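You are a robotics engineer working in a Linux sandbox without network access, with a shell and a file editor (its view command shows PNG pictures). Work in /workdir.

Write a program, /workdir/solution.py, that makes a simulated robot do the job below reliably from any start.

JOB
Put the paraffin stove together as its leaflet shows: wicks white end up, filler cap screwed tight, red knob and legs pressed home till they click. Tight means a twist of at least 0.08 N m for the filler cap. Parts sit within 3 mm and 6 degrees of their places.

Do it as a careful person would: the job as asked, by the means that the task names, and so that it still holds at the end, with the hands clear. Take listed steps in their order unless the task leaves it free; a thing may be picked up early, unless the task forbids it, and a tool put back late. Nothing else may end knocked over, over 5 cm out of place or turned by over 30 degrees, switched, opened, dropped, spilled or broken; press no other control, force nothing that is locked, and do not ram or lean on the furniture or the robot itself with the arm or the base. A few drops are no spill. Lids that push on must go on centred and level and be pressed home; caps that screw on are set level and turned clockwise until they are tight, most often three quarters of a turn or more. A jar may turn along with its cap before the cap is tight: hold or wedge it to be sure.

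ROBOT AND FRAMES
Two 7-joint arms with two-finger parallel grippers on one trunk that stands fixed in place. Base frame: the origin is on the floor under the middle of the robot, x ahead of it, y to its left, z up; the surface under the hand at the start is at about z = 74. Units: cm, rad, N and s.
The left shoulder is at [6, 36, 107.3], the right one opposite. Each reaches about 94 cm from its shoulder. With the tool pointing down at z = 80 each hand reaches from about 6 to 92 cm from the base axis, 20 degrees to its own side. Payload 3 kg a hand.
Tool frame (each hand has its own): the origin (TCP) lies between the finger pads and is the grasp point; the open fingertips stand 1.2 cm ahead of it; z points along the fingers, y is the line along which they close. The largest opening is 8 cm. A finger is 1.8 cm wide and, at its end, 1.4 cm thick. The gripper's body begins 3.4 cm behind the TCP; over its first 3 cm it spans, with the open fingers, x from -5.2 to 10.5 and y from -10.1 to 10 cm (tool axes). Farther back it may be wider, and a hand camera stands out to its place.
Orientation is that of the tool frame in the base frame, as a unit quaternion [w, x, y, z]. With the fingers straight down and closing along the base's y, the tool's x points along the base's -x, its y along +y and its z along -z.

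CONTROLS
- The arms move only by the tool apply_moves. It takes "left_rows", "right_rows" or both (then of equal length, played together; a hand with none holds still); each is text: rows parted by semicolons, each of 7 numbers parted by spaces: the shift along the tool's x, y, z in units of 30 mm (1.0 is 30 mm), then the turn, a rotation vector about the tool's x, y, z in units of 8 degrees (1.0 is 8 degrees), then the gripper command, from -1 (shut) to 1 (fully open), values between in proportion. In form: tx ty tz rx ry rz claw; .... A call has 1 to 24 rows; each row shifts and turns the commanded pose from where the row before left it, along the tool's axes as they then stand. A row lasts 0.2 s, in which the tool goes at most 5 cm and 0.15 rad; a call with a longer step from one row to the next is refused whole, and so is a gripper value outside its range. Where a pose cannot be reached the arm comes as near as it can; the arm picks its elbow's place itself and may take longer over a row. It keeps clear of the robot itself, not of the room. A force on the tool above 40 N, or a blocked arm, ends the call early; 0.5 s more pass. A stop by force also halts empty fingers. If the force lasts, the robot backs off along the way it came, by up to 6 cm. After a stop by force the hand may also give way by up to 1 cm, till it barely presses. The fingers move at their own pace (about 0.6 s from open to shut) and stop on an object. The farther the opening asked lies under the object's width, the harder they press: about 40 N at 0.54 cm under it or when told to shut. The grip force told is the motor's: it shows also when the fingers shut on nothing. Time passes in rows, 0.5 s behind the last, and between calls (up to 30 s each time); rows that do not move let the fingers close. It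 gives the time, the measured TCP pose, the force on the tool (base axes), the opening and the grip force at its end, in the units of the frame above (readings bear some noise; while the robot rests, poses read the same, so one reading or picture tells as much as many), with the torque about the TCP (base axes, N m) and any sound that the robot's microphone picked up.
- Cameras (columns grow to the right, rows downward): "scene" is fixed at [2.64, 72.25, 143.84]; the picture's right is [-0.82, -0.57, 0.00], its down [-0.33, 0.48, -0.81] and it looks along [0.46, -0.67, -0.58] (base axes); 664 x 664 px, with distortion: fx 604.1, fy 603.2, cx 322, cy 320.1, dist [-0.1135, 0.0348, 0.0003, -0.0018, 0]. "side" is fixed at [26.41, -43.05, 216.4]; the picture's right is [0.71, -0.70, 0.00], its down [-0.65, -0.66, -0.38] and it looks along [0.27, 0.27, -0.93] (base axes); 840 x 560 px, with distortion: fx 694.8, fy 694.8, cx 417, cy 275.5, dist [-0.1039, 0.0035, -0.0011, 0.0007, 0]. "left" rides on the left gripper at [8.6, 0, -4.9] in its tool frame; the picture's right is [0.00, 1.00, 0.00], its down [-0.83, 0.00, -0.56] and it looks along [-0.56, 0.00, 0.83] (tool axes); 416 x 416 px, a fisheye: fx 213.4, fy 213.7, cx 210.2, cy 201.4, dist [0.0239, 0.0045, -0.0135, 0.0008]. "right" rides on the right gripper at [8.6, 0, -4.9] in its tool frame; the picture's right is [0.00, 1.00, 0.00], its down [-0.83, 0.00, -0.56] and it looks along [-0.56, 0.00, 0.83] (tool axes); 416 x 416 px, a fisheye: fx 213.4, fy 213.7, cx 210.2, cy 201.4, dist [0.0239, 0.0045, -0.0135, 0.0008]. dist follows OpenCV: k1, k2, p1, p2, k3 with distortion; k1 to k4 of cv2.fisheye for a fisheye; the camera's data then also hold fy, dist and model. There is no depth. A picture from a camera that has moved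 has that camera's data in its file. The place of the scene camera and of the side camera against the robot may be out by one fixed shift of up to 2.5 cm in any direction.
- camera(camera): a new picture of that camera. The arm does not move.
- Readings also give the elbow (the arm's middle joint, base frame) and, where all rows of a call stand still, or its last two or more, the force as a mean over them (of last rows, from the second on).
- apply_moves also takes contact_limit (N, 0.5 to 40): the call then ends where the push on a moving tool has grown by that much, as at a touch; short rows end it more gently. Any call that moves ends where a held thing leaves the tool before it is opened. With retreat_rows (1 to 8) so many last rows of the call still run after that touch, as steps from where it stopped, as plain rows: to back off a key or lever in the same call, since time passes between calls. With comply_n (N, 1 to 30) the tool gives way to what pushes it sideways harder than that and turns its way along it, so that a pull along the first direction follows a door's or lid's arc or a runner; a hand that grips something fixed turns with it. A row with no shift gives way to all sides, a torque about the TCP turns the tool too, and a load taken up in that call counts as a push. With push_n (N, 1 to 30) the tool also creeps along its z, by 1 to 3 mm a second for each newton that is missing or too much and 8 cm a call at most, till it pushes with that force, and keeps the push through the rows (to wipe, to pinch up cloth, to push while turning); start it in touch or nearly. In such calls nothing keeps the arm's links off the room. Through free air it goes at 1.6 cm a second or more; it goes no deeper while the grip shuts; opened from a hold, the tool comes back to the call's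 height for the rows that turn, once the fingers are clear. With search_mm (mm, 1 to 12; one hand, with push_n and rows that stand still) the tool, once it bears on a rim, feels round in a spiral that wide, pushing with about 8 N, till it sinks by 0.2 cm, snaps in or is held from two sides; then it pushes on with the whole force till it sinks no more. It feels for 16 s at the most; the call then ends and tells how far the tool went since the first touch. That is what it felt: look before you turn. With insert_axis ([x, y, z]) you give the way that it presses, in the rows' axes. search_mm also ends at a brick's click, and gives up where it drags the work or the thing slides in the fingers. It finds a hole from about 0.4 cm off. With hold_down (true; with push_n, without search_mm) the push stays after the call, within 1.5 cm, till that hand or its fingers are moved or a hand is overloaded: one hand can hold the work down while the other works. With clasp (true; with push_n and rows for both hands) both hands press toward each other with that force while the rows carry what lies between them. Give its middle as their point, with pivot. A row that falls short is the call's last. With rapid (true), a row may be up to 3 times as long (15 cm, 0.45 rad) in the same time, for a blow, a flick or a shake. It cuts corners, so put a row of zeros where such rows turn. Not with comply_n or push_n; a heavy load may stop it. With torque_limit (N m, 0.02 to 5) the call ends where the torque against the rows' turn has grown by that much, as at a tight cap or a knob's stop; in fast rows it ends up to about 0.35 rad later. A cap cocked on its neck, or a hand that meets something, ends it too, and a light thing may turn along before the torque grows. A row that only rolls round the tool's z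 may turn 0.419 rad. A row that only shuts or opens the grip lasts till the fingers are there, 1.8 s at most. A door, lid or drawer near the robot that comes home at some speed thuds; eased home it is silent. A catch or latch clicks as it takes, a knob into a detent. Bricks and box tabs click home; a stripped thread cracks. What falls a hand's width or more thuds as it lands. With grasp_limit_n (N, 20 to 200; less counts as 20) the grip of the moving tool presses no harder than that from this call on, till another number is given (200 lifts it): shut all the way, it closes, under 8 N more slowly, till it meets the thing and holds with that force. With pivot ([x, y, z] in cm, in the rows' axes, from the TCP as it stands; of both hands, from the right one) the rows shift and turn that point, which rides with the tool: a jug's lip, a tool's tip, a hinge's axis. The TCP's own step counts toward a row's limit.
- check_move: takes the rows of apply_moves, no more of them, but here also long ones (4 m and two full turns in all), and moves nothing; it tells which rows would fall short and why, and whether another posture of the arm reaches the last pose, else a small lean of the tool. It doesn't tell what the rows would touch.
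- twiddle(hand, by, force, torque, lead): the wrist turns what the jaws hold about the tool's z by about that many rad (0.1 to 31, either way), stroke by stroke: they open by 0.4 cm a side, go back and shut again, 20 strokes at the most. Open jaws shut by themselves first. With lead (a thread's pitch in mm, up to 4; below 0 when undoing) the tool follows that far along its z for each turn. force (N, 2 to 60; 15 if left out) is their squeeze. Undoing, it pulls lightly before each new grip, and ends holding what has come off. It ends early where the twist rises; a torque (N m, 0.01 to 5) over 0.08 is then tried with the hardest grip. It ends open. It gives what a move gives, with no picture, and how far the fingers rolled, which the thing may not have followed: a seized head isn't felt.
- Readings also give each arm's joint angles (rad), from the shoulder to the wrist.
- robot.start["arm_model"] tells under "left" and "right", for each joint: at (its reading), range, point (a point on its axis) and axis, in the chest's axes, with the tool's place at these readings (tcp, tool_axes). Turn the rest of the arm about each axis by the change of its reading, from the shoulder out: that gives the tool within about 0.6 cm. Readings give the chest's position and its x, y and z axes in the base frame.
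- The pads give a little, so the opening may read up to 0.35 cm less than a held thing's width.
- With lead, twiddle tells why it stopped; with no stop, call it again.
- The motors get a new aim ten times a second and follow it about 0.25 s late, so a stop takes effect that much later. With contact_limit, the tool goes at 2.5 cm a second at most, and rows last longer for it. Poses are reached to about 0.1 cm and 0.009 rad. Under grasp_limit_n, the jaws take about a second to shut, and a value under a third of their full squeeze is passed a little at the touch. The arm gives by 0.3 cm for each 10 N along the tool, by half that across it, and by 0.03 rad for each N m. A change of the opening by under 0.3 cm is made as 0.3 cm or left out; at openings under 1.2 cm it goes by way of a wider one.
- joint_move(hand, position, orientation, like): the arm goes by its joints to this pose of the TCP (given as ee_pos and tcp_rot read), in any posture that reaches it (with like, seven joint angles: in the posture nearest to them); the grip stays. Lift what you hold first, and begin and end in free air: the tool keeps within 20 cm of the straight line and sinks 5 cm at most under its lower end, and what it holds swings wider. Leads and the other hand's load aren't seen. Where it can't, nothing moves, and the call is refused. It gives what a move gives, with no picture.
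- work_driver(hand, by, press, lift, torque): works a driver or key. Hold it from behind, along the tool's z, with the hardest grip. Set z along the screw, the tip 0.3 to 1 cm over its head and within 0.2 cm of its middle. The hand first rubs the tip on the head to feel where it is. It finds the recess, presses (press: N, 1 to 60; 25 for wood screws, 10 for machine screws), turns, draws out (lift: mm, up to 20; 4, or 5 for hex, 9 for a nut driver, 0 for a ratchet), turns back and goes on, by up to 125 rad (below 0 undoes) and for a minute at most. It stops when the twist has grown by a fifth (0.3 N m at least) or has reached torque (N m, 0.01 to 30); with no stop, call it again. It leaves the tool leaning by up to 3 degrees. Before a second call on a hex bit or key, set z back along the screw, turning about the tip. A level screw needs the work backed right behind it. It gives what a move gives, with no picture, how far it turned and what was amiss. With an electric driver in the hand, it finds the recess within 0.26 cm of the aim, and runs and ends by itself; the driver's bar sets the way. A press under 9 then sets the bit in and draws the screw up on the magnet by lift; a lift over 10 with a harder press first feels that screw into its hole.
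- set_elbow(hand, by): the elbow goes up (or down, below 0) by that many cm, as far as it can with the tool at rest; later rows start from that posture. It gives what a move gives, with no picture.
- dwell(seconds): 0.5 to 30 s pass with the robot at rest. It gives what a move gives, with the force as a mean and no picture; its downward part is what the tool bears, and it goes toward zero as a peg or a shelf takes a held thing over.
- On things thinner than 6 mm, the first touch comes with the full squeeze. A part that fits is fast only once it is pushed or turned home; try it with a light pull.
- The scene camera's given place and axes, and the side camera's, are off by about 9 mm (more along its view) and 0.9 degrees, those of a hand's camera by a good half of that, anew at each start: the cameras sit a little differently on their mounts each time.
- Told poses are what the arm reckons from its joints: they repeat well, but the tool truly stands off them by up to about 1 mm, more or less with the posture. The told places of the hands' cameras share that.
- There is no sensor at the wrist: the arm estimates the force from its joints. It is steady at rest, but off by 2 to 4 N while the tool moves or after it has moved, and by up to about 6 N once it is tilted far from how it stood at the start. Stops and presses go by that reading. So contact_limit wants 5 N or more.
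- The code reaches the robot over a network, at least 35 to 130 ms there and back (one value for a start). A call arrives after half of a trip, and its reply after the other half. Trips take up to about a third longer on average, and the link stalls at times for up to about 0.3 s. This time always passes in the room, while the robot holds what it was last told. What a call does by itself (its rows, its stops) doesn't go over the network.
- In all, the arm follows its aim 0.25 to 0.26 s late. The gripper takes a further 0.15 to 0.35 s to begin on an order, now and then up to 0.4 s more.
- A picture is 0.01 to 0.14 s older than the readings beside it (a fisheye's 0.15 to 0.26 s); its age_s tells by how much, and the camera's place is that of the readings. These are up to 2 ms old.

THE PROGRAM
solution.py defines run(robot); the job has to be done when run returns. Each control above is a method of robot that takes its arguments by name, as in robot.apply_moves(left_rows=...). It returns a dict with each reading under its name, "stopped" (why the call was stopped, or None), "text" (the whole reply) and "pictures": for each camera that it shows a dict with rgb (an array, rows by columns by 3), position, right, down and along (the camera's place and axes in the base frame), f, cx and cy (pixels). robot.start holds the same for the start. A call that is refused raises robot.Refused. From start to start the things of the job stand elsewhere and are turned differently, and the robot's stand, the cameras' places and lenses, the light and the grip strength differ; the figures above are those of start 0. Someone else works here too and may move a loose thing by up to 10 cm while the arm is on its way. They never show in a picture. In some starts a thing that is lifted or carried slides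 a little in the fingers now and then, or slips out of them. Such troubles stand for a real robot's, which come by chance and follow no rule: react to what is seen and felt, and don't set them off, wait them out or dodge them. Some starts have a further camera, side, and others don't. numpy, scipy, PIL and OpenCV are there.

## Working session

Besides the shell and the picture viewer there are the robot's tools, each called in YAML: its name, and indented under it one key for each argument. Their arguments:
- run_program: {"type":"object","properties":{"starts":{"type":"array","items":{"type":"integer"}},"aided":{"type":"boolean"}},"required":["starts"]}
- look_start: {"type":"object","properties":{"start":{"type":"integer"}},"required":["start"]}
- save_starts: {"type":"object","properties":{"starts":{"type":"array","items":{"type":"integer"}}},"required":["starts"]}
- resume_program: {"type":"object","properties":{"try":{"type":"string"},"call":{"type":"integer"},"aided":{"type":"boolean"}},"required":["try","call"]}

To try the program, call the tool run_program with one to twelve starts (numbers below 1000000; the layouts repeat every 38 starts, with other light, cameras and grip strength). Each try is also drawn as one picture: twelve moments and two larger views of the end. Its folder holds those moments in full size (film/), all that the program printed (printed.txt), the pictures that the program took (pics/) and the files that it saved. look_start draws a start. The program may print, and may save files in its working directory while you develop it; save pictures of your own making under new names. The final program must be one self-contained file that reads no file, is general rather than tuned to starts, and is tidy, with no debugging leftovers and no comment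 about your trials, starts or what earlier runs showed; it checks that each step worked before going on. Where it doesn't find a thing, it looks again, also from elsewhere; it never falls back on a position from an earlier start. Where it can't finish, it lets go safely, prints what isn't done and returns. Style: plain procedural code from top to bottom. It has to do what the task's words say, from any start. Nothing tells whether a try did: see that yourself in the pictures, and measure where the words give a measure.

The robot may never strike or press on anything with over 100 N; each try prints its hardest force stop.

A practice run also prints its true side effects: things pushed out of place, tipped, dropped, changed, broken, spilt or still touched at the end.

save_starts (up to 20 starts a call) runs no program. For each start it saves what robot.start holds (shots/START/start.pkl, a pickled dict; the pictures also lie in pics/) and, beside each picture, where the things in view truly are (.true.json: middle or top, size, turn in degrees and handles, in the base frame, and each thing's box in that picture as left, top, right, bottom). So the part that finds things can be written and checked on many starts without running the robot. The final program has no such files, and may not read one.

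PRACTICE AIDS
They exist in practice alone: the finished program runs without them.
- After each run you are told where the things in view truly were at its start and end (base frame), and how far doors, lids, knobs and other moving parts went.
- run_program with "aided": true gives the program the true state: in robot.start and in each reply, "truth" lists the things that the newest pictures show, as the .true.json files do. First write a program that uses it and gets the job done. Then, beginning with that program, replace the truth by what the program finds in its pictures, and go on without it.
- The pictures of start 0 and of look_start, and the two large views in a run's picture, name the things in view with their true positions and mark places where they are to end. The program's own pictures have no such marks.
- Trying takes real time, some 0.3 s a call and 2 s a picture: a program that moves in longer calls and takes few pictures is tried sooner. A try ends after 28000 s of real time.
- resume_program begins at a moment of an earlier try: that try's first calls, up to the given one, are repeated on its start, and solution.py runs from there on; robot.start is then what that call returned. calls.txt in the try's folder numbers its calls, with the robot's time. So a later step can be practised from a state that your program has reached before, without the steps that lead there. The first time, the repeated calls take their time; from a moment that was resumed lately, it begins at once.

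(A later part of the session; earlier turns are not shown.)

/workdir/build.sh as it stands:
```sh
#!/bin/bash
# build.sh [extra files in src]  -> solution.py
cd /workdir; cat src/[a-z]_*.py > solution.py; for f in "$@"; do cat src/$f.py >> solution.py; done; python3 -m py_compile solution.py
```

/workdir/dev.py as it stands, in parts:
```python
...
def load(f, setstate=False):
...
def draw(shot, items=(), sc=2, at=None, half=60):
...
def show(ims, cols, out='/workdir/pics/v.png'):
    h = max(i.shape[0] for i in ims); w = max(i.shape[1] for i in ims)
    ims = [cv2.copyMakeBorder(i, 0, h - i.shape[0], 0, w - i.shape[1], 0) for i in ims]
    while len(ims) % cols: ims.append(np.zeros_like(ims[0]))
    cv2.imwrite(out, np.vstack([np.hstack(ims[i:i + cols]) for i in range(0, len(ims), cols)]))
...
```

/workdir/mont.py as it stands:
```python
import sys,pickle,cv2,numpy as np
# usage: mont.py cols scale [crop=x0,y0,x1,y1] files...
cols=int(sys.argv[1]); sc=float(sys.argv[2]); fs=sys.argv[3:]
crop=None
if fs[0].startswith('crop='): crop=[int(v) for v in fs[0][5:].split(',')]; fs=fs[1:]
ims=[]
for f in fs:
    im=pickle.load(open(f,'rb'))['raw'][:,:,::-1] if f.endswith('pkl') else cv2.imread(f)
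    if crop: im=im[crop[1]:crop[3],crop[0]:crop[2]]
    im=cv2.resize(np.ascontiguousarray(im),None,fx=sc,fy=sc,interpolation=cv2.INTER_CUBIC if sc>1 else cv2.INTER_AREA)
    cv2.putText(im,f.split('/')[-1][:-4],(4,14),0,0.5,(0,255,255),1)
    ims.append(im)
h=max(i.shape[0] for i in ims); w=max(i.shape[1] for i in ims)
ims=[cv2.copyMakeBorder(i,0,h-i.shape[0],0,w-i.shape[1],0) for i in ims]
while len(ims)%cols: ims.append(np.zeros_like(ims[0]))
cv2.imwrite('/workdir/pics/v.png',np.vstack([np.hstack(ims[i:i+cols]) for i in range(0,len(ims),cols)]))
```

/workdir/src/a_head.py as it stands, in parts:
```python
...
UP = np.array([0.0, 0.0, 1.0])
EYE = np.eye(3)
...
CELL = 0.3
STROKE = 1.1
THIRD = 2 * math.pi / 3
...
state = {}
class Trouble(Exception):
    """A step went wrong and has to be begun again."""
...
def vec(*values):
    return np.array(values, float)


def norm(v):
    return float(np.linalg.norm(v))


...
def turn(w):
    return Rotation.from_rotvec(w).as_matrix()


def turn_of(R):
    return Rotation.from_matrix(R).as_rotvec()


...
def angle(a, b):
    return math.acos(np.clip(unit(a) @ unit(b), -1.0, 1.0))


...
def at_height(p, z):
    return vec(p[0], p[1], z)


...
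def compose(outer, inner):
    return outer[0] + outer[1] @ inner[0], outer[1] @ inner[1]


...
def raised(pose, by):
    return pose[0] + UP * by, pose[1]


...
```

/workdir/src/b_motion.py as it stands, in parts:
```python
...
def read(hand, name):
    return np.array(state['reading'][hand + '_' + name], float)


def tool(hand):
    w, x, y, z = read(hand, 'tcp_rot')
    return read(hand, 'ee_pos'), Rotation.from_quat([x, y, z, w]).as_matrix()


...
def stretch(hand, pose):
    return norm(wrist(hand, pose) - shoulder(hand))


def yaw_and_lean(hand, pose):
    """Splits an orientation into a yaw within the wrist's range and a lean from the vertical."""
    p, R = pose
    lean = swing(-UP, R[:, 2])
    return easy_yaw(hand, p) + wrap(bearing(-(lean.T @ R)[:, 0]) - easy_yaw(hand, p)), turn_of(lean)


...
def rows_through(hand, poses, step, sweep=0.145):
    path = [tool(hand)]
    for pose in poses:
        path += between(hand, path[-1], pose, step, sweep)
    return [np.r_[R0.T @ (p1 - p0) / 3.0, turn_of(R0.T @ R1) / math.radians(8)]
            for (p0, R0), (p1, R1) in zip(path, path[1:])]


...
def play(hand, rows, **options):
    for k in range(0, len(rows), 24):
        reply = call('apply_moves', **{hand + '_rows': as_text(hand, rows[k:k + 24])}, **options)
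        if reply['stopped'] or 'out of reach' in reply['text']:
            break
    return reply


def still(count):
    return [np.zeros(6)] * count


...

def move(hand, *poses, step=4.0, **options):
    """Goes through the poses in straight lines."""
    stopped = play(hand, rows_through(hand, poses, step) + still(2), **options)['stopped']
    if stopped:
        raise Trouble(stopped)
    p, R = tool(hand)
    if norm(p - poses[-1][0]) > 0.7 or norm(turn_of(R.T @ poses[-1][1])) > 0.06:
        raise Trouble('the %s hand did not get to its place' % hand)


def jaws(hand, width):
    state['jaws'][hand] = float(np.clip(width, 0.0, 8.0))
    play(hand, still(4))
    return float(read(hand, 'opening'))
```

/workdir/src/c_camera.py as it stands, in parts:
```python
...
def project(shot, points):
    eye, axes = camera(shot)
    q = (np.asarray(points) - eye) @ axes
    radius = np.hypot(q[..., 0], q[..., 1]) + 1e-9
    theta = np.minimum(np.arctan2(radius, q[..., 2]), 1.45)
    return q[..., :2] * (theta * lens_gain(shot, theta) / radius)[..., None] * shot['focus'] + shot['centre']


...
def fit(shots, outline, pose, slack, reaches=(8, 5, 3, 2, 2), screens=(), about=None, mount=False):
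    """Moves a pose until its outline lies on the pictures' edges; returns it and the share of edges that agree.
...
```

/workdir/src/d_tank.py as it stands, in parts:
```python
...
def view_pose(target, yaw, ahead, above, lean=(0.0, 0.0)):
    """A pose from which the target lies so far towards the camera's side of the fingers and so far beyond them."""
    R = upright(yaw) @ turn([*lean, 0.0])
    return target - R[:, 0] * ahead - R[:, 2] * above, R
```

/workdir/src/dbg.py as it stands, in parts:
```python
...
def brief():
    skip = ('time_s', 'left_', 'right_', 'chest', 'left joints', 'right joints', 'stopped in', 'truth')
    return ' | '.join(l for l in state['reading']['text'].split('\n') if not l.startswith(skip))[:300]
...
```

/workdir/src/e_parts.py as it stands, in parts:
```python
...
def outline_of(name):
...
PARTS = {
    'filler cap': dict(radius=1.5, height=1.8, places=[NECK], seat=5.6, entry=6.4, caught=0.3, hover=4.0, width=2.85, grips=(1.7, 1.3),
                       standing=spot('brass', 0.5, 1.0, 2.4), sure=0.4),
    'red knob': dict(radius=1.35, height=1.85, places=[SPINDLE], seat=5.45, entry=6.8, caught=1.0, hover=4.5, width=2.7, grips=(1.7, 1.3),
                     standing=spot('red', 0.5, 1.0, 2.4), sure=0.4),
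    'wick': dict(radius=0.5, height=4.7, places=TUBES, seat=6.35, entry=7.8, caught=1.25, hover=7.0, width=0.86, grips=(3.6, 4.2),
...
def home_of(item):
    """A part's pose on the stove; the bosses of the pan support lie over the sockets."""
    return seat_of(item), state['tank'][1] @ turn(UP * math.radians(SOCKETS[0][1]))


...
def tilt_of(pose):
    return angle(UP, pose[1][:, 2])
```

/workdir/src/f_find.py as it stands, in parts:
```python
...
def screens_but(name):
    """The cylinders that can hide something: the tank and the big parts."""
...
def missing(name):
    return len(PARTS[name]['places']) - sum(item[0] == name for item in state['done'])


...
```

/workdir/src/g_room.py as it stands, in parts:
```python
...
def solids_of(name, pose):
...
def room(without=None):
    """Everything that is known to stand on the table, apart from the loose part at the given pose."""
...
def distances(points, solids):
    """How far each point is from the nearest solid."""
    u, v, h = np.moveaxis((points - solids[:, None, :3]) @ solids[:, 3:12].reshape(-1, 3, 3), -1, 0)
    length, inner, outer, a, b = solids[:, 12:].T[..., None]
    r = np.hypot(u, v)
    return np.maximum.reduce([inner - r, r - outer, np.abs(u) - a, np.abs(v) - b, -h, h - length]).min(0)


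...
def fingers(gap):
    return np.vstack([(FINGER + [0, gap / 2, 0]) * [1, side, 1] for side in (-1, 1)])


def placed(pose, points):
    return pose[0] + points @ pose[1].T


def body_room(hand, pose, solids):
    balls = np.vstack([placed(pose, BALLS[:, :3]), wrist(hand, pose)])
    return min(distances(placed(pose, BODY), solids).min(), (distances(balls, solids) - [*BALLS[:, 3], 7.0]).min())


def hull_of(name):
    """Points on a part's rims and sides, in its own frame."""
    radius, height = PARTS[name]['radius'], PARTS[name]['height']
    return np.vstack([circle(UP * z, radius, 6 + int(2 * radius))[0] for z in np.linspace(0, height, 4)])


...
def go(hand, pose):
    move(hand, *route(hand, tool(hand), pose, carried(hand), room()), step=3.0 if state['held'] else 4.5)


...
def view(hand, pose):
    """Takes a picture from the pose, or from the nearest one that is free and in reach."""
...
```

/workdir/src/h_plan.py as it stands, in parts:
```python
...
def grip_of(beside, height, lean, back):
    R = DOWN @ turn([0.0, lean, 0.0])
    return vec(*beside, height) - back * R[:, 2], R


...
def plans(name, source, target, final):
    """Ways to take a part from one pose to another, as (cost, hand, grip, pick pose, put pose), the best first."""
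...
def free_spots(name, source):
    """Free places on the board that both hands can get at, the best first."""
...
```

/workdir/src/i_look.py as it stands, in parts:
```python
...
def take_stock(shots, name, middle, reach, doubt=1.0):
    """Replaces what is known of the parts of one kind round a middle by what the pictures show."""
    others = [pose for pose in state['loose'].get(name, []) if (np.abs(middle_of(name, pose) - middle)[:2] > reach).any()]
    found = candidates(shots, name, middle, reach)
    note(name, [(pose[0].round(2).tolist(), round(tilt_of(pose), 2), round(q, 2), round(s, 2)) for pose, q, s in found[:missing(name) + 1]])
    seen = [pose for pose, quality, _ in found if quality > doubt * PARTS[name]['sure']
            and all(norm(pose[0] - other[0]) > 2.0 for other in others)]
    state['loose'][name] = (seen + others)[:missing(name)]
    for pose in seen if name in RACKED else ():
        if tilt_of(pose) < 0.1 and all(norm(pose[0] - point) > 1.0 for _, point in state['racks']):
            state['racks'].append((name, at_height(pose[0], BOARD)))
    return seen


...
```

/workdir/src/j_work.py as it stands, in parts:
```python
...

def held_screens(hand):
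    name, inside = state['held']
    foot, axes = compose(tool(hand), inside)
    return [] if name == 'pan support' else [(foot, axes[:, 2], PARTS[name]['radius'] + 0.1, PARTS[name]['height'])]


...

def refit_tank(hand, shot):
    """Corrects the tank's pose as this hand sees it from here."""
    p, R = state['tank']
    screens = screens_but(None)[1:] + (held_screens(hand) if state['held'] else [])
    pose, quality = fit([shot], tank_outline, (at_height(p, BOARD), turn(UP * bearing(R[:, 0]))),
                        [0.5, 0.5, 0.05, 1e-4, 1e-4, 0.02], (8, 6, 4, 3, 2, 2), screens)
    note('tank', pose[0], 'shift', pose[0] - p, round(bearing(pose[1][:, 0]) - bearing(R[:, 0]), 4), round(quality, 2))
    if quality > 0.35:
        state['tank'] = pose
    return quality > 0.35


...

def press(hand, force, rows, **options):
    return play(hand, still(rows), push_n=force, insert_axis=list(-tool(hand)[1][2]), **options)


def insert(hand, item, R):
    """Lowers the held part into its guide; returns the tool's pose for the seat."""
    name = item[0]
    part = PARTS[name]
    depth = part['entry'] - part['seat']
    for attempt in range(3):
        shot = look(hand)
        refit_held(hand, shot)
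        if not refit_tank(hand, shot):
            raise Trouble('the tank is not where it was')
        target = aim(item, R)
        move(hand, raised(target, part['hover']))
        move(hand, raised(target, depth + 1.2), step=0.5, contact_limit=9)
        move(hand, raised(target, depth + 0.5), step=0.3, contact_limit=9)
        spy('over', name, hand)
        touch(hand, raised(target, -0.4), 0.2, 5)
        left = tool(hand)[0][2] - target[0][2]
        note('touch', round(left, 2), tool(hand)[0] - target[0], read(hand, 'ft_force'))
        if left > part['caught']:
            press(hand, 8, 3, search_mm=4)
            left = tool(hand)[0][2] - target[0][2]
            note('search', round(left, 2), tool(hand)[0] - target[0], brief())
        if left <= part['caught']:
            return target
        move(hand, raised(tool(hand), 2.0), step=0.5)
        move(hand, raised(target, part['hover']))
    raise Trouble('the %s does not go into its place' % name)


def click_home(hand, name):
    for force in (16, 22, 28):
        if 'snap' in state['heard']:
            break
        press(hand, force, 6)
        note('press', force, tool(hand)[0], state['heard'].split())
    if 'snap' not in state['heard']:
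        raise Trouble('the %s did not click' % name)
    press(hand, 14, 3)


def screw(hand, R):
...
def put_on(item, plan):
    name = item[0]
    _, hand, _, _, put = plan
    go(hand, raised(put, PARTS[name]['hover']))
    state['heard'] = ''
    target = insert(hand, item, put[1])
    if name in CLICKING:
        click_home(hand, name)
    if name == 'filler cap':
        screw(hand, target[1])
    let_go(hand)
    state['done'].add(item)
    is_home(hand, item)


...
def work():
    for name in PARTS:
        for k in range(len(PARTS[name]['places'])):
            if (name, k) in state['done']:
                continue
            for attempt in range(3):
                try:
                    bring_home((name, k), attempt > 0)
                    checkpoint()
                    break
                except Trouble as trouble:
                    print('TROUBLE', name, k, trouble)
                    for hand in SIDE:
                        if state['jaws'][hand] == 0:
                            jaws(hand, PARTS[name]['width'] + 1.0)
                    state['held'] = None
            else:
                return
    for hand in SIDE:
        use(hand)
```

```bash
cd /workdir && cat >> dev.py <<'E'
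def note(*a): print(*a)
def spy(*a): pass
def cp(d, n=0):
    import os
    d = glob.glob('/workdir/runs/%s*' % d)[0]
    state.update(pickle.load(open('%s/cp_%02d.pkl' % (d, n), 'rb'))); return d
def pic(d, n, setstate=True):
    f = glob.glob('/workdir/runs/%s*' % d)[0] + '/p%03d.pkl' % n
    s = pickle.load(open(f, 'rb'))
    if setstate: state.update(s['state'])
    o = load(f); o['name'] = 'p%d' % n; return o
def fake_robot():
    global in_reach
    in_reach = lambda hand, poses: all(stretch(hand, p) < 71.6 for p in poses)
def tell_plan(item, source, plan):
    c, hand, grip, pk, pt = plan
    note('PLAN', item, hand, 'cost %.2f' % c, 'src', source[0].round(1), 'tilt %.2f' % tilt_of(source), 'grip', grip[0].round(1), 'lean %.2f' % angle(-UP, grip[1][:, 2]),
         'yaws %.2f %.2f' % (yaw_and_lean(hand, pk)[0], yaw_and_lean(hand, pt)[0]), 'stretch %.1f %.1f' % (stretch(hand, pk), stretch(hand, pt)))
E
cat > t1.py <<'E'
from dev import *
cp('017')
name='filler cap'; src=state['loose'][name][0]
t=time.time(); sp=free_spots(name,src); print(sp,time.time()-t)
t=time.time(); f=plans(name,(sp[0],EYE),home_of((name,0)),True); print(len(f),time.time()-t)
t=time.time(); f=plans(name,src,(sp[0],EYE),False); print(len(f),time.time()-t)
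g=grip_of((0,0),1.7,0,0); sol=room(src); own=np.array(solids_of(name,src))
for spin in np.arange(0,6.28,.5):
    p=compose(home_of((name,0)),compose((0*UP,turn(UP*spin)),g))
    print(round(spin,1),distances(placed(p,fingers(4.5)),sol).min().round(2),round(body_room('left',p,sol),2),round(body_room('left',p,np.array(solids_of(name,home_of((name,0))))),2),round(stretch('left',p),1))
E
python3 t1.py
```

```text
[array([50.684, 16.236, 75.2  ]), array([60.924, 20.031, 75.2  ]), array([56.781, 15.2  , 75.2  ]), array([58.968, 25.899, 75.2  ]), array([67.136, 17.499, 75.2  ])] 0.006064653396606445
0 0.8031206130981445
268 2.8392655849456787
0.0 -0.9 2.9 3.3 58.1
0.5 -0.9 2.9 3.3 58.1
1.0 -0.89 2.9 3.3 58.1
1.5 0.63 2.9 3.3 58.1
2.0 0.9 3.5 3.3 58.1
2.5 0.07 2.9 3.3 58.1
3.0 -0.9 2.9 3.3 58.1
3.5 -0.9 2.9 3.3 58.1
4.0 -0.9 2.9 3.3 58.1
4.5 0.14 2.9 3.3 58.1
5.0 0.9 3.5 3.3 58.1
5.5 0.56 2.9 3.3 58.1
6.0 -0.9 2.9 3.3 58.1
```

```bash
cd /workdir && sed -i 's/^STROKE = 1.1/STROKE = math.pi \/ 3/' src/a_head.py && python3 t1.py | head -3 && ./build.sh dbg && cat > lg.sh <<'E'
#!/bin/bash
# lg.sh run [from-line] : shows the log without the survey
for d in /workdir/runs/$1*; do echo "== $d"; awk 'f; /checkpoint 0/{f=1}' $d/log.txt | grep -v checkpoint | cut -c1-${W:-260}; grep -h -v '^$' $d/printed.txt | tail -5; done
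E
chmod +x lg.sh
```

```text
[array([50.684, 16.236, 75.2  ]), array([60.924, 20.031, 75.2  ]), array([56.781, 15.2  , 75.2  ]), array([58.968, 25.899, 75.2  ]), array([67.136, 17.499, 75.2  ])] 0.005853176116943359
30 0.7943096160888672
268 2.7658815383911133
```

run_program:
  starts: [3]
  aided: true

```text
start 3: the program ran to its end; ended at 845 s after 331 calls; force stops 0; side effects: none; picture: runs/018_start3/film.png
truly, at the start (base frame, cm): stove tank middle [61.5, -0.5, 79.1], turned -86.0 degrees; wick middle [53.8, -18.6, 77.5], turned -86.0 degrees; wick middle [54.2, -22.6, 77.5], turned -86.0 degrees; wick middle [54.5, -26.6, 77.5], turned -86.0 degrees; wick middle [54.8, -30.6, 77.5], turned -86.0 degrees; wick middle [58.8, -18.3, 77.5], turned -86.0 degrees; wick middle [59.1, -22.2, 77.5], turned -86.0 degrees; wick middle [59.4, -26.2, 77.5], turned -86.0 degrees; heat shield middle [71.8, -38.7, 80.0], turned 4.0 degrees; wick middle [59.8, -30.2, 77.5], turned -86.0 degrees; inner flame sleeve middle [53.0, -39.0, 79.5], turned -15.0 degrees; outer flame sleeve middle [76.3, -17.9, 79.3], turned -86.0 degrees; pan support middle [75.7, 32.3, 76.6], turned -97.0 degrees; stove leg middle [50.4, 32.2, 81.5], turned -86.0 degrees; stove leg middle [50.8, 26.8, 81.5], turned -86.0 degrees; filler cap middle [49.7, 21.8, 76.1], turned 65.0 degrees
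truly, at the end (base frame, cm): stove tank middle [61.1, -0.3, 79.1], turned -84.0 degrees; wick middle [53.8, -18.6, 77.5], turned -86.0 degrees; wick middle [54.2, -22.6, 77.5], turned -86.0 degrees; wick middle [54.5, -26.6, 77.5], turned -86.0 degrees; wick middle [54.8, -30.6, 77.5], turned -86.0 degrees; wick middle [58.8, -18.3, 77.5], turned -86.0 degrees; wick middle [59.1, -22.2, 77.5], turned -86.0 degrees; wick middle [59.4, -26.2, 77.5], turned -86.0 degrees; heat shield middle [71.8, -38.7, 80.0], turned 4.0 degrees; wick middle [59.8, -30.2, 77.5], turned -86.0 degrees; inner flame sleeve middle [53.0, -39.0, 79.5], turned -15.0 degrees; outer flame sleeve middle [76.4, -17.9, 79.3], turned -86.0 degrees; pan support middle [75.7, 32.3, 76.6], turned -97.0 degrees; stove leg middle [50.4, 32.2, 81.5], turned -86.0 degrees; stove leg middle [50.8, 26.8, 81.5], turned -86.0 degrees; filler cap middle [55.4, -8.7, 81.4], turned 108.0 degrees
TROUBLE red knob 0 the left hand did not get to its place
TROUBLE red knob 0 no red knob was found
TROUBLE red knob 0 no red knob was found
```

```bash
cd /workdir && ./lg.sh 018
```

```text
== /workdir/runs/018_start3
 120 p23 filler cap [([49.69, 21.71, 75.19], 0.0, 0.67, 0.93)]
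 120 p23 PLAN ('rest', array([50.72, 16.28, 75.2 ])) left cost 2.83 src [49.69 21.71 75.19] tilt 0.00 grip [0.07 0.   2.14] lean 0.15 yaws -2.35 -1.05 stretch 37.2 43.5
 133 p24 pick filler cap [49.74 21.75 75.19] shift [ 0.05  0.03 -0.  ] 0.76
 139 p24 grip 2.83 [-0.01  0.    0.  ]
 151 p24 down [-0.07 -0.01 -0.  ]
 169 p27 filler cap [([50.67, 16.29, 75.2], 0.0, 0.61, 0.83)]
 169 p27 PLAN ('filler cap', 0) left cost 2.00 src [50.67 16.29 75.2 ] tilt 0.00 grip [0.   0.   2.15] lean 0.00 yaws -1.03 -1.67 stretch 41.1 58.1
 176 p28 pick filler cap [50.69 16.3  75.19] shift [ 0.02  0.01 -0.  ] 0.86
 182 p28 grip 2.83 [ 0.    0.   -0.05]
 189 p29 held [ 0.04 -0.01 -0.01] [ 0.   -0.01  0.  ] 0.95
 189 p29 tank [61.46 -0.52 75.22] shift [0.04 0.03 0.03] 0.0044 0.83
 194 p29   spy over [([55.5, -8.8, 83.0], 1)] thought [55.54 -8.83 83.  ] [([61.5, -0.5, 79.1], -86.0)]
 196 p29 touch 0.07 [-0.01  0.03  0.07] [1.7 0.  1.6]
 318 p29 screw 12.3 the twist at the wrist rose to the torque asked for [55.51 -8.88 82.7 ]
 320 p30 home [-0.06 -0.12 -0.56] 0.001 0.9
 320 p30   spy end [([55.5, -8.8, 81.4], 0)] thought  [([61.5, -0.5, 79.1], -86.0)]
 334 p33 red knob [([58.57, 43.78, 74.0], 0.0, 0.86, 1.0)]
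 334 p33 PLAN ('red knob', 0) left cost 0.99 src [58.57 43.78 74.  ] tilt 0.00 grip [0.  0.  1.7] lean 0.00 yaws -1.46 -1.14 stretch 45.7 47.9
 344 p34 pick red knob [58.54 43.77 74.  ] shift [-0.02 -0.01  0.  ] 0.83
 351 p34 grip 2.65 [0. 0. 0.]
 358 p35 held [ 0.03 -0.   -0.04] [ 0.   -0.01  0.  ] 0.63
 358 p35 tank [61.6  -0.59 75.24] shift [ 0.14 -0.07  0.02] 0.01 0.48
 363 p35   spy over [] thought [54.34  6.62 83.48] [([61.5, -0.5, 79.1], -86.0)]
 365 p35 touch 1.09 [-0.05  0.03  1.09] [0.8 3.4 0.4]
 383 p35 search 0.31 [-0.65  0.14  0.31] the left tool went since the first touch: [-0.59, 0.11, -0.01]
 385 p35 press 16 [53.75  6.74 82.54] ['snap']
 437 p45 red knob [([56.72, 11.39, 75.56], 1.36, 0.23, 0.08), ([52.77, 11.07, 76.52], 1.57, 0.16, 0.1)]
 437 p45 wick [([59.73, -30.29, 75.2], 0.0, 0.76, 0.97), ([54.43, -26.69, 75.2], 0.0, 0.78, 0.94), ([54.12, -22.71, 75.2], 0.0, 0.73, 0.99), ([58.83, -18.33, 75.2], 0.0, 0.73, 0.99), ([54.73, -30.67, 75.2], 0.0, 0.7, 1.0), ([59.39, -26.3, 75.2], 0.0, 0.68, 1.0
 437 p45 inner sleeve [([52.98, -38.99, 75.2], 0.0, 0.82, 0.9), ([83.36, -30.42, 76.82], 1.57, 0.25, 0.31)]
 437 p45 outer sleeve [([76.3, -17.96, 75.2], 0.0, 0.8, 0.58)]
 437 p45 heat shield [([71.84, -38.74, 75.21], 0.0, 0.63, 0.57), ([83.1, -55.51, 74.0], 0.0, 0.11, 0.29)]
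 437 p45 leg [([49.95, 37.74, 75.2], 0.0, 0.84, 2.06), ([50.39, 32.24, 75.2], 0.0, 0.84, 1.7), ([50.83, 26.75, 75.2], 0.0, 0.87, 1.54), ([89.86, -25.39, 74.0], 0.0, 0.25, 1.07)]
 437 p45 pan support [([75.79, 32.3, 75.21], 0.0, 0.79, 0.58)]
 462 p48 red knob [([46.97, 2.0, 75.32], 1.57, 0.2, 0.4)]
 508 p58 red knob [([47.64, 2.2, 76.52], 1.57, 0.22, 0.13), ([55.22, 11.8, 76.52], 1.57, 0.15, 0.09)]
 508 p58 wick [([59.16, -22.31, 75.2], 0.0, 0.7, 1.05), ([58.86, -18.31, 75.2], 0.0, 0.68, 1.07), ([53.9, -18.73, 75.2], 0.0, 0.71, 1.02), ([54.77, -30.68, 75.2], 0.0, 0.72, 0.99), ([59.71, -30.3, 75.2], 0.0, 0.69, 0.97), ([54.47, -26.69, 75.2], 0.0, 0.69, 0.9
 508 p58 inner sleeve [([52.99, -39.0, 75.2], 0.0, 0.79, 0.93), ([47.1, 21.81, 78.02], 1.57, 0.14, 0.28)]
 508 p58 outer sleeve [([76.33, -17.94, 75.2], 0.0, 0.75, 0.46)]
 508 p58 heat shield [([71.84, -38.72, 75.21], 0.0, 0.6, 0.47), ([87.86, -51.93, 74.0], 0.0, 0.07, 0.3)]
 508 p58 leg [([50.82, 26.75, 75.2], 0.0, 0.97, 1.95), ([50.39, 32.22, 75.2], 0.0, 0.88, 1.86), ([49.95, 37.71, 75.2], 0.0, 0.8, 1.95), ([32.42, 5.52, 74.0], 0.0, 0.16, 1.13)]
 508 p58 pan support [([75.78, 32.31, 75.21], 0.0, 0.81, 0.56)]
 562 p68 red knob [([54.51, 10.52, 76.52], 1.57, 0.16, 0.13)]
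 562 p68 wick [([59.73, -30.28, 75.2], 0.0, 0.77, 1.05), ([59.4, -26.29, 75.2], 0.0, 0.75, 1.05), ([54.75, -30.65, 75.2], 0.0, 0.74, 1.05), ([54.12, -22.68, 75.2], 0.0, 0.75, 1.02), ([53.86, -18.7, 75.2], 0.0, 0.71, 1.07), ([54.44, -26.66, 75.2], 0.0, 0.73, 1.
 562 p68 inner sleeve [([52.97, -38.98, 75.19], 0.0, 0.76, 0.77), ([83.83, -29.13, 76.82], 1.57, 0.19, 0.29)]
 562 p68 outer sleeve [([76.3, -17.97, 75.2], 0.0, 0.76, 0.5)]
 562 p68 heat shield [([71.83, -38.76, 75.21], 0.0, 0.61, 0.5), ([85.17, -52.72, 74.0], 0.0, 0.11, 0.29)]
 562 p68 leg [([49.95, 37.67, 75.2], 0.0, 0.94, 2.07), ([50.38, 32.18, 75.2], 0.0, 0.86, 1.96), ([50.83, 26.7, 75.2], 0.0, 0.81, 1.68), ([33.66, -6.51, 74.0], 0.0, 0.15, 1.26)]
 562 p68 pan support [([75.79, 32.3, 75.2], 0.0, 0.8, 0.59)]
 614 p78 red knob [([57.13, 13.01, 75.33], 0.49, 0.23, 0.08), ([54.45, 11.62, 76.52], 1.57, 0.12, 0.09)]
 614 p78 wick [([59.44, -26.3, 75.2], 0.0, 0.74, 1.01), ([54.74, -30.69, 75.2], 0.0, 0.74, 0.99), ([59.74, -30.29, 75.2], 0.0, 0.73, 1.01), ([58.84, -18.33, 75.2], 0.0, 0.74, 0.98), ([59.15, -22.33, 75.2], 0.0, 0.7, 1.02), ([53.87, -18.73, 75.2], 0.0, 0.71, 0.
 614 p78 inner sleeve [([52.98, -39.01, 75.2], 0.0, 0.76, 0.93), ([98.79, -35.22, 74.0], 0.0, 0.15, 0.5)]
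 614 p78 outer sleeve [([76.33, -17.96, 75.2], 0.0, 0.8, 0.6)]
 614 p78 heat shield [([71.85, -38.77, 75.21], 0.0, 0.63, 0.56), ([82.97, -48.98, 74.0], 0.0, 0.08, 0.31)]
 614 p78 leg [([49.94, 37.72, 75.2], 0.0, 0.86, 2.03), ([50.38, 32.25, 75.2], 0.0, 0.86, 1.8), ([50.83, 26.76, 75.2], 0.0, 0.92, 1.64), ([91.5, -53.95, 74.0], 0.0, 0.18, 1.31)]
 614 p78 pan support [([75.78, 32.32, 75.22], 0.0, 0.79, 0.58)]
 638 p81 red knob [([48.62, 2.25, 75.32], 1.57, 0.27, 0.47)]
 685 p91 red knob [([47.34, 1.71, 76.52], 1.57, 0.19, 0.11), ([54.64, 11.93, 76.52], 1.57, 0.12, 0.1)]
 685 p91 wick [([59.69, -30.28, 75.2], 0.0, 0.77, 0.99), ([54.16, -22.69, 75.2], 0.0, 0.67, 1.09), ([58.83, -18.32, 75.2], 0.0, 0.7, 1.04), ([54.76, -30.67, 75.2], 0.0, 0.71, 1.01), ([59.13, -22.3, 75.2], 0.0, 0.68, 1.06), ([59.41, -26.3, 75.2], 0.0, 0.68, 1.0
 685 p91 inner sleeve [([52.98, -38.98, 75.19], 0.0, 0.8, 0.92), ([46.75, 21.95, 78.02], 1.57, 0.15, 0.31)]
 685 p91 outer sleeve [([76.3, -17.96, 75.2], 0.0, 0.73, 0.45)]
 685 p91 heat shield [([71.83, -38.75, 75.21], 0.0, 0.6, 0.52), ([80.64, -53.85, 74.0], 0.0, 0.1, 0.27)]
 685 p91 leg [([50.82, 26.7, 75.2], 0.0, 0.91, 1.84), ([50.37, 32.16, 75.2], 0.0, 0.86, 1.87), ([49.92, 37.7, 75.2], 0.0, 0.71, 1.6), ([69.48, 24.56, 75.2], 0.0, 0.28, 0.97)]
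 685 p91 pan support [([75.77, 32.31, 75.21], 0.0, 0.79, 0.58)]
 738 p101 red knob [([52.84, 10.41, 76.52], 1.57, 0.14, 0.12), ([55.35, 10.41, 76.52], 1.57, 0.15, 0.09)]
 738 p101 wick [([59.71, -30.29, 75.2], 0.0, 0.75, 1.0), ([54.43, -26.68, 75.2], 0.0, 0.72, 1.0), ([58.81, -18.34, 75.2], 0.0, 0.71, 1.0), ([54.74, -30.67, 75.2], 0.0, 0.69, 1.02), ([54.12, -22.7, 75.2], 0.0, 0.72, 0.96), ([59.09, -22.3, 75.2], 0.0, 0.64, 1.06
 738 p101 inner sleeve [([52.99, -39.0, 75.19], 0.0, 0.77, 0.82), ([85.22, -7.02, 74.0], 0.0, 0.19, 0.43)]
 738 p101 outer sleeve [([76.3, -17.96, 75.2], 0.0, 0.78, 0.54)]
 738 p101 heat shield [([71.83, -38.72, 75.21], 0.0, 0.59, 0.51), ([83.69, -51.88, 74.0], 0.0, 0.13, 0.32)]
 738 p101 leg [([49.97, 37.7, 75.2], 0.0, 0.9, 1.95), ([50.41, 32.2, 75.2], 0.0, 0.88, 1.77), ([50.87, 26.76, 75.2], 0.0, 0.84, 1.85), ([92.14, -9.89, 74.0], 0.0, 0.18, 1.1)]
 738 p101 pan support [([75.79, 32.31, 75.2], 0.0, 0.79, 0.56)]
 790 p111 red knob [([56.26, 12.28, 76.52], 1.57, 0.18, 0.09), ([48.35, 2.09, 76.52], 1.57, 0.12, 0.08)]
 790 p111 wick [([58.86, -18.32, 75.2], 0.0, 0.73, 1.08), ([59.16, -22.31, 75.2], 0.0, 0.71, 1.08), ([54.76, -30.69, 75.2], 0.0, 0.74, 1.02), ([59.43, -26.3, 75.2], 0.0, 0.7, 1.01), ([53.88, -18.73, 75.2], 0.0, 0.67, 1.0), ([54.47, -26.69, 75.2], 0.0, 0.68, 0.
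 790 p111 inner sleeve [([52.99, -39.0, 75.2], 0.0, 0.76, 0.91), ([83.91, -19.76, 75.2], 0.0, 0.25, 0.53)]
 790 p111 outer sleeve [([76.34, -17.95, 75.2], 0.0, 0.77, 0.51)]
 790 p111 heat shield [([71.86, -38.8, 75.21], 0.0, 0.58, 0.5), ([85.0, -51.84, 74.0], 0.0, 0.05, 0.3)]
 790 p111 leg [([50.84, 26.76, 75.2], 0.0, 0.89, 1.75), ([49.95, 37.7, 75.2], 0.0, 0.81, 1.88), ([50.4, 32.23, 75.2], 0.0, 0.82, 1.67), ([89.92, -25.38, 74.0], 0.0, 0.26, 0.98)]
 790 p111 pan support [([75.79, 32.31, 75.21], 0.0, 0.81, 0.55)]
 845 p121 red knob [([55.15, 11.76, 76.52], 1.57, 0.15, 0.14), ([47.26, 0.4, 76.52], 1.57, 0.2, 0.08)]
 845 p121 wick [([59.73, -30.27, 75.2], 0.0, 0.77, 1.08), ([54.17, -22.69, 75.2], 0.0, 0.77, 1.06), ([59.42, -26.28, 75.2], 0.0, 0.74, 1.03), ([54.76, -30.65, 75.2], 0.0, 0.72, 1.05), ([59.13, -22.31, 75.2], 0.0, 0.72, 1.03), ([54.45, -26.66, 75.2], 0.0, 0.74,
 845 p121 inner sleeve [([52.98, -38.98, 75.19], 0.0, 0.86, 0.86), ([35.01, 17.54, 74.0], 0.0, 0.11, 0.47)]
 845 p121 outer sleeve [([76.32, -17.96, 75.2], 0.0, 0.73, 0.51)]
 845 p121 heat shield [([71.85, -38.74, 75.21], 0.0, 0.59, 0.47), ([81.15, -52.78, 74.0], 0.0, 0.11, 0.25)]
 845 p121 leg [([50.39, 32.18, 75.2], 0.0, 0.89, 1.92), ([49.95, 37.67, 75.2], 0.0, 0.83, 1.9), ([50.85, 26.72, 75.2], 0.0, 0.83, 1.79), ([66.52, 32.84, 75.2], 0.0, 0.19, 1.15)]
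 845 p121 pan support [([75.77, 32.3, 75.21], 0.0, 0.79, 0.58)]
TROUBLE red knob 0 the left hand did not get to its place
TROUBLE red knob 0 no red knob was found
TROUBLE red knob 0 no red knob was found
```

```bash
cd /workdir && grep -n -A8 "search_mm" runs/018_start3/calls.txt | cut -c1-250 | head -14; python3 mont.py 3 1 runs/018_start3/p029.pkl runs/018_start3/p030.pkl runs/018_start3/p035.pkl
```

```text
(no output)
```

View /workdir/pics/v.png

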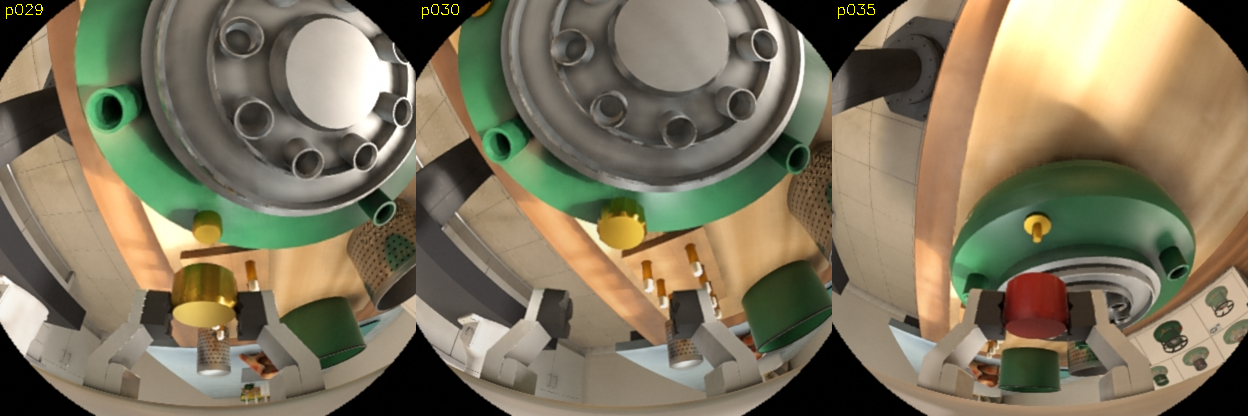

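```bash
cd /workdir && awk '$0 ~ /(37[0-9]|38[0-9]|39[0-9])\.[0-9] s/' runs/018_start3/calls.txt | cut -c1-300 | head -12; head -3 runs/018_start3/calls.txt | cut -c1-200
```

```text
137 383.0 s apply_moves
138 384.9 s apply_moves
139 386.1 s apply_moves
140 388.1 s apply_moves
141 390.6 s apply_moves
142 394.9 s apply_moves
143 398.7 s apply_moves
144 398.9 s camera
1 3.8 s apply_moves
2 7.1 s apply_moves
3 7.2 s camera
```

```bash
cd /workdir && python3 - <<'E'
p='/workdir/src/b_motion.py'; s=open(p).read()
a=s.index("def move(hand"); b=s.index("def jaws(")
s=s[:a]+'''def move(hand, *poses, step=4.0, **options):
    """Goes through the poses in straight lines."""
    for way in (poses, poses[-1:]):
        stopped = play(hand, rows_through(hand, way, step) + still(2), **options)['stopped']
        if stopped:
            raise Trouble(stopped)
        p, R = tool(hand)
        off = max(norm(p - poses[-1][0]), 10 * norm(turn_of(R.T @ poses[-1][1])))
        if off < 0.6:
            return
        if off > 2.0:
            break
    raise Trouble('the %s hand did not get to its place' % hand)


'''+s[b:]
open(p,'w').write(s)
p='/workdir/src/j_work.py'; s=open(p).read()
s=s.replace('''def press(hand, force, rows, **options):
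    return play(hand, still(rows), push_n=force, insert_axis=list(-tool(hand)[1][2]), **options)
''','''def press(hand, force, rows, **options):
    """Pushes straight down with the given force."""
    stopped = play(hand, still(rows), push_n=force, insert_axis=list(-tool(hand)[1][2]), **options)['stopped']
    if stopped and 'search_mm' not in options:
        raise Trouble(stopped)


def ease(hand, force):
    """Takes back what the arm has given under a push."""
    play(hand, rows_through(hand, [raised(tool(hand), 0.028 * force)], 0.3) + still(1))
''')
s=s.replace('''        if left > part['caught']:
            press(hand, 8, 3, search_mm=4)
            left = tool(hand)[0][2] - target[0][2]
            note('search', round(left, 2), tool(hand)[0] - target[0], brief())
''','''        for options in ({}, {'search_mm': 4}):
            if left > part['caught']:
                press(hand, 9, 4, **options)
                left = tool(hand)[0][2] - target[0][2]
                note('search', options, round(left, 2), tool(hand)[0] - target[0], brief())
''')
s=s.replace('''    press(hand, 14, 3)
''','''    press(hand, 14, 3)
    ease(hand, 14)
''')
s=s.replace('''def refit_tank(hand, shot):''','''def refit_tank(hand, shots):''')
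s=s.replace('''    screens = screens_but(None)[1:] + (held_screens(hand) if state['held'] else [])
    pose, quality = fit([shot], tank_outline''','''    screens = screens_but(None)[1:]
    pose, quality = fit(shots, tank_outline''')
s=s.replace('''def held_screens(hand):
    name, inside = state['held']
    foot, axes = compose(tool(hand), inside)
    return [] if name == 'pan support' else [(foot, axes[:, 2], PARTS[name]['radius'] + 0.1, PARTS[name]['height'])]
''','''def past_held(hand, shot):
    """A picture with the held part masked out."""
    name, inside = state['held']
    clear = shot['clear'].copy()
    if name != 'pan support':
        pixels = project(shot, placed(compose(shot['tool'], inside), hull_of(name)))
        cv2.fillConvexPoly(clear, cv2.convexHull(pixels.astype(np.int32)), 0)
    return {**shot, 'clear': cv2.erode(clear, np.ones((5, 5), np.uint8))}
''')
s=s.replace('''def insert(hand, item, R):''','''def insert(hand, item, R, overview):''')
s=s.replace("if not refit_tank(hand, shot):","if not refit_tank(hand, [past_held(hand, overview), past_held(hand, shot)]):")
s=s.replace('''    go(hand, raised(put, PARTS[name]['hover']))
    state['heard'] = ''
    target = insert(hand, item, put[1])
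''','''    over = raised(put, PARTS[name]['hover'])
    overview = view(hand, view_pose(at_height(state['tank'][0], over[0][2]), yaw_and_lean(hand, over)[0], 7.0 + PARTS[name]['radius'] * ('wall' in PARTS[name]), 4.0))
    go(hand, over)
    state['heard'] = ''
    target = insert(hand, item, put[1], overview)
''')
s=s.replace("""                    print('TROUBLE', name, k, trouble)
""","""                    print('TROUBLE', name, k, trouble)
                    note('TROUBLE', name, k, trouble, brief())
                    return
""")
open(p,'w').write(s)
p='/workdir/src/i_look.py'; s=open(p).read()
s=s.replace("""    note(name, [(pose[0].round(2).tolist(), round(tilt_of(pose), 2), round(q, 2), round(s, 2)) for pose, q, s in found[:missing(name) + 1]])""","""    note('stock', name, *['%s t%.2f q%.2f s%.2f;' % (pose[0].round(2).tolist(), tilt_of(pose), q, s) for pose, q, s in found[max(0, missing(name) - 1):missing(name) + 1]])""")
open(p,'w').write(s)
p='/workdir/src/e_parts.py'; s=open(p).read()
s=s.replace("caught=1.0, hover=4.5","caught=1.15, hover=4.5")
open(p,'w').write(s)
E
./build.sh dbg; cat > lg.sh <<'E'
#!/bin/bash
# lg.sh run [grep-pattern] : shows the log without the survey
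for d in /workdir/runs/$1*; do echo "== $d"; awk 'f; /checkpoint 0/{f=1}' $d/log.txt | grep -v checkpoint | grep -E "${2:-.}" | cut -c1-${W:-200} | tail -${N:-60}; done
E
```

```text
(no output)
```

run_program:
  starts: [3]
  aided: true

```text
start 3: the program ran to its end; ended at 1046 s after 550 calls; force stops 0; side effects: none; picture: runs/019_start3/film.png
truly, at the start (base frame, cm): stove tank middle [61.5, -0.5, 79.1], turned -86.0 degrees; wick middle [53.8, -18.6, 77.5], turned -86.0 degrees; wick middle [54.2, -22.6, 77.5], turned -86.0 degrees; wick middle [54.5, -26.6, 77.5], turned -86.0 degrees; wick middle [54.8, -30.6, 77.5], turned -86.0 degrees; wick middle [58.8, -18.3, 77.5], turned -86.0 degrees; wick middle [59.1, -22.2, 77.5], turned -86.0 degrees; wick middle [59.4, -26.2, 77.5], turned -86.0 degrees; heat shield middle [71.8, -38.7, 80.0], turned 4.0 degrees; wick middle [59.8, -30.2, 77.5], turned -86.0 degrees; inner flame sleeve middle [53.0, -39.0, 79.5], turned -15.0 degrees; outer flame sleeve middle [76.3, -17.9, 79.3], turned -86.0 degrees; pan support middle [75.7, 32.3, 76.6], turned -97.0 degrees; stove leg middle [50.4, 32.2, 81.5], turned -86.0 degrees; stove leg middle [50.8, 26.8, 81.5], turned -86.0 degrees; filler cap middle [49.7, 21.8, 76.1], turned 65.0 degrees
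truly, at the end (base frame, cm): stove tank middle [61.5, -0.5, 79.1], turned -86.0 degrees; wick middle [65.2, -1.7, 83.9], turned -70.0 degrees; wick middle [62.7, 3.2, 83.9], turned -57.0 degrees; wick middle [57.7, 0.7, 83.9], turned -46.0 degrees; wick middle [60.2, -4.2, 83.9], turned -68.0 degrees; wick middle [63.2, -4.0, 83.9], turned -73.0 degrees; wick middle [64.9, 1.2, 83.9], turned -74.0 degrees; wick middle [59.7, 2.9, 83.9], turned -132.0 degrees; heat shield middle [61.4, -0.5, 86.3], turned 36.0 degrees; wick middle [58.0, -2.3, 83.9], turned -15.0 degrees; inner flame sleeve middle [61.5, -0.5, 85.9], turned 41.0 degrees; outer flame sleeve middle [61.5, -0.5, 85.7], turned -71.0 degrees; pan support middle [61.5, -1.0, 93.2], turned 95.0 degrees; stove leg middle [65.5, 7.8, 86.7], turned -146.0 degrees; stove leg middle [66.6, -8.1, 86.7], turned -71.0 degrees; filler cap middle [55.5, -8.8, 81.3], turned 102.0 degrees
```

```bash
cd /workdir && N=70 ./lg.sh 019 'tank \[|held|touch|search|press|TROUBLE|home|spy'
```

```text
== /workdir/runs/019_start3
 558 p57   spy over [([59.7, 3.0, 85.8], 0)] thought [59.7  2.9 85.8] [([61.4, -0.5, 79.1], -86.0)]
 561 p57 touch 0.1 [0.02 0.04 0.1 ] [-1.1  1.5  1. ]
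 565 p58 home [0.01 0.04 0.05] 0.005 0.62
 565 p58   spy end [([59.7, 3.0, 83.9], 0)] thought  [([61.4, -0.5, 79.1], -86.0)]
 588 p61 held [-0. -0. -0.] [0. 0. 0.] 0.0
 588 p61 tank [61.41 -0.55 75.18] shift [-0.01  0.02  0.01] -0.0011 0.75
 594 p61   spy over [([57.7, 0.8, 85.9], 0)] thought [57.68  0.71 85.94] [([61.4, -0.5, 79.1], -86.0)]
 597 p61 touch 0.12 [ 0.03 -0.01  0.12] [-0.1 -0.7  0.8]
 602 p62 home [0.   0.02 0.03] 0.006 0.67
 602 p62   spy end [([57.7, 0.7, 83.9], 0)] thought  [([61.4, -0.5, 79.1], -86.0)]
 626 p65 held [0. 0. 0.] [0. 0. 0.] 0.0
 626 p65 tank [61.43 -0.57 75.19] shift [ 0.02 -0.02  0.01] -0.0004 0.78
 632 p65   spy over [([57.9, -2.2, 85.9], 1)] thought [57.91 -2.28 85.88] [([61.4, -0.5, 79.1], -86.0)]
 635 p65 touch 0.05 [-0.02  0.01  0.05] [-0.8  0.8 -0.7]
 639 p66 home [0.05 0.02 0.03] 0.008 0.67
 639 p66   spy end [([58.0, -2.3, 83.9], 0)] thought  [([61.4, -0.5, 79.1], -86.0)]
 663 p69 held [0. 0. 0.] [-0. -0. -0.] 0.0
 663 p69 tank [61.43 -0.55 75.2 ] shift [0.   0.02 0.01] -0.0001 0.77
 669 p69   spy over [([60.1, -4.2, 85.9], 0)] thought [60.15 -4.27 85.85] [([61.4, -0.5, 79.1], -86.0)]
 672 p69 touch 0.01 [-0.02  0.01  0.01] [-1.2  1.7  0. ]
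 676 p70 home [-0.06 -0.04  0.05] 0.006 0.67
 676 p70   spy end [([60.2, -4.2, 83.9], 0)] thought  [([61.4, -0.5, 79.1], -86.0)]
 718 p76 held [-0.07  0.   -0.1 ] [-0.    0.01  0.  ] 0.5
 718 p76 tank [61.41 -0.55 75.21] shift [-0.02 -0.    0.01] 0.0007 0.8
 724 p76   spy over [([61.5, -0.5, 87.8], 0)] thought [61.45 -0.53 87.83] [([61.4, -0.5, 79.1], -86.0)]
 728 p76 touch 0.04 [0.   0.03 0.04] [ 0.4  1.4 -0.5]
 732 p77 home [-0.01 -0.01  0.11] 0.001 0.75
 732 p77   spy end [([61.5, -0.4, 85.9], 0)] thought  [([61.4, -0.5, 79.1], -86.0)]
 769 p83 held [ 0.03  0.03 -0.17] [-0.01  0.    0.02] 0.88
 769 p83 tank [61.42 -0.56 75.22] shift [ 0.01 -0.01  0.01] -0.0001 0.78
 777 p83   spy over [([61.5, -0.4, 86.9], 1)] thought [61.41 -0.51 87.03] [([61.4, -0.5, 79.1], -86.0)]
 780 p83 touch 0.2 [-0.05 -0.02  0.2 ] [-1.4  0.7 -0.8]
 784 p84 home [-0.13  0.05  0.08] 0.006 0.73
 784 p84   spy end [([61.4, -0.5, 85.7], 0)] thought  [([61.4, -0.5, 79.1], -86.0)]
 824 p90 held [ 0.01  0.02 -0.1 ] [-0.01 -0.01  0.  ] 0.64
 824 p90 tank [61.4  -0.56 75.22] shift [-0.02 -0.    0.  ] -0.0003 0.77
 831 p90   spy over [([61.2, -0.5, 87.6], 1)] thought [61.32 -0.51 87.61] [([61.4, -0.5, 79.1], -86.0)]
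 834 p90 touch 0.14 [0.04 0.04 0.14] [-0.5  2.8 -3.3]
 838 p91 home [ 0.05  0.16 -0.1 ] 0.013 0.72
 838 p91   spy end [([61.4, -0.5, 86.3], 0)] thought  [([61.4, -0.5, 79.1], -86.0)]
 867 p94 held [-0.02  0.01 -0.01] [-0.   -0.01 -0.  ] 0.74
 867 p94 tank [61.47 -0.58 75.2 ] shift [ 0.07 -0.02 -0.02] 0.0018 0.59
 872 p94   spy over [([66.7, -8.3, 89.2], 0)] thought [66.65 -8.16 89.2 ] [([61.4, -0.5, 79.1], -86.0)]
 874 p94 touch 1.8 [0.05 0.   1.8 ] [-1.9  2.4 -2.3]
 875 p94 search {} 0.15 [0.04 0.03 0.15] 
 877 p94 press 16 [66.73 -8.09 90.73] ['snap']
 884 p95 home [ 0.06  0.07 -0.02] 0.011 0.62
 884 p95   spy end [([66.6, -8.1, 86.7], 0)] thought  [([61.4, -0.5, 79.1], -86.0)]
 914 p98 held [-0.01  0.    0.02] [-0.   -0.01  0.  ] 0.41
 914 p98 tank [61.42 -0.46 75.19] shift [-0.04  0.12 -0.01] -0.0014 0.53
 919 p98   spy over [([65.4, 7.9, 89.2], 0)] thought [65.38  7.79 89.19] [([61.4, -0.5, 79.1], -86.0)]
 923 p98 touch 0.17 [0.01 0.03 0.17] [ 1.  -0.2 -0.7]
 925 p98 press 16 [65.49  7.72 90.73] ['snap']
 932 p99 home [ 0.2  -0.08 -0.06] 0.009 0.52
 932 p99   spy end [([65.5, 7.8, 86.7], 0)] thought  [([61.5, -0.5, 79.1], -86.0)]
 958 p102 held [-0.   -0.   -0.01] [-0. -0.  0.] 0.28
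 958 p102 tank [61.42 -0.59 75.23] shift [-0.   -0.13  0.04] -0.0006 0.5
 963 p102   spy over [([66.6, -8.1, 86.7], 0)] thought [52.2  -1.24 89.21] [([61.5, -0.5, 79.1], -86.0)]
 967 p102 touch 0.13 [-0.05 -0.02  0.13] [-0.1 -1.9 -1.8]
 969 p102 press 16 [52.31 -1.25 90.75] ['snap']
 976 p103 home [-0.03 -0.19 -0.04] 0.008 0.5
 976 p103   spy end [([66.6, -8.1, 86.7], 0)] thought  [([61.5, -0.5, 79.1], -86.0)]
1016 p109 held [-0.01  0.01  0.06] [ 0.   -0.    0.01] 0.5
1016 p109 tank [61.49 -0.7  75.21] shift [ 0.07 -0.11 -0.02] 0.0 0.4
1023 p109   spy over [([61.5, -0.7, 94.9], 0)] thought [61.5  -0.74 94.84] [([61.5, -0.5, 79.1], -86.0)]
1026 p109 touch 0.68 [-0.02  0.08  0.68] [ 2.3 -0.6 -2.8]
1027 p109 search {} 0.66 [0.02 0.06 0.66] 
1034 p109 search {'search_mm': 4} -0.18 [-0.03 -0.4  -0.18] the left tool went since the first touch: [-0.06, -0.42, -0.84]
1038 p110 home [ 0.12 -0.03  0.11] 0.086 0.41
1038 p110   spy end [([61.5, -1.0, 93.2], 6)] thought  [([61.5, -0.5, 79.1], -86.0)]
```

```bash
cd /workdir && cat > t2.py <<'E'
from dev import *
ims=[]
for n in (108,109,110,97,98,57):
    s=pic('019',n); 
    tk=(vec(61.45,-0.53,75.2),state['tank'][1])
    it=[(tank_outline,tk)]
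    if state['held']: it.append((outline_of(state['held'][0]),compose(s['tool'],state['held'][1])))
    ims.append(draw(s,it,sc=1.5))
show(ims,3)
E
python3 t2.py
```

```text
(no output)
```

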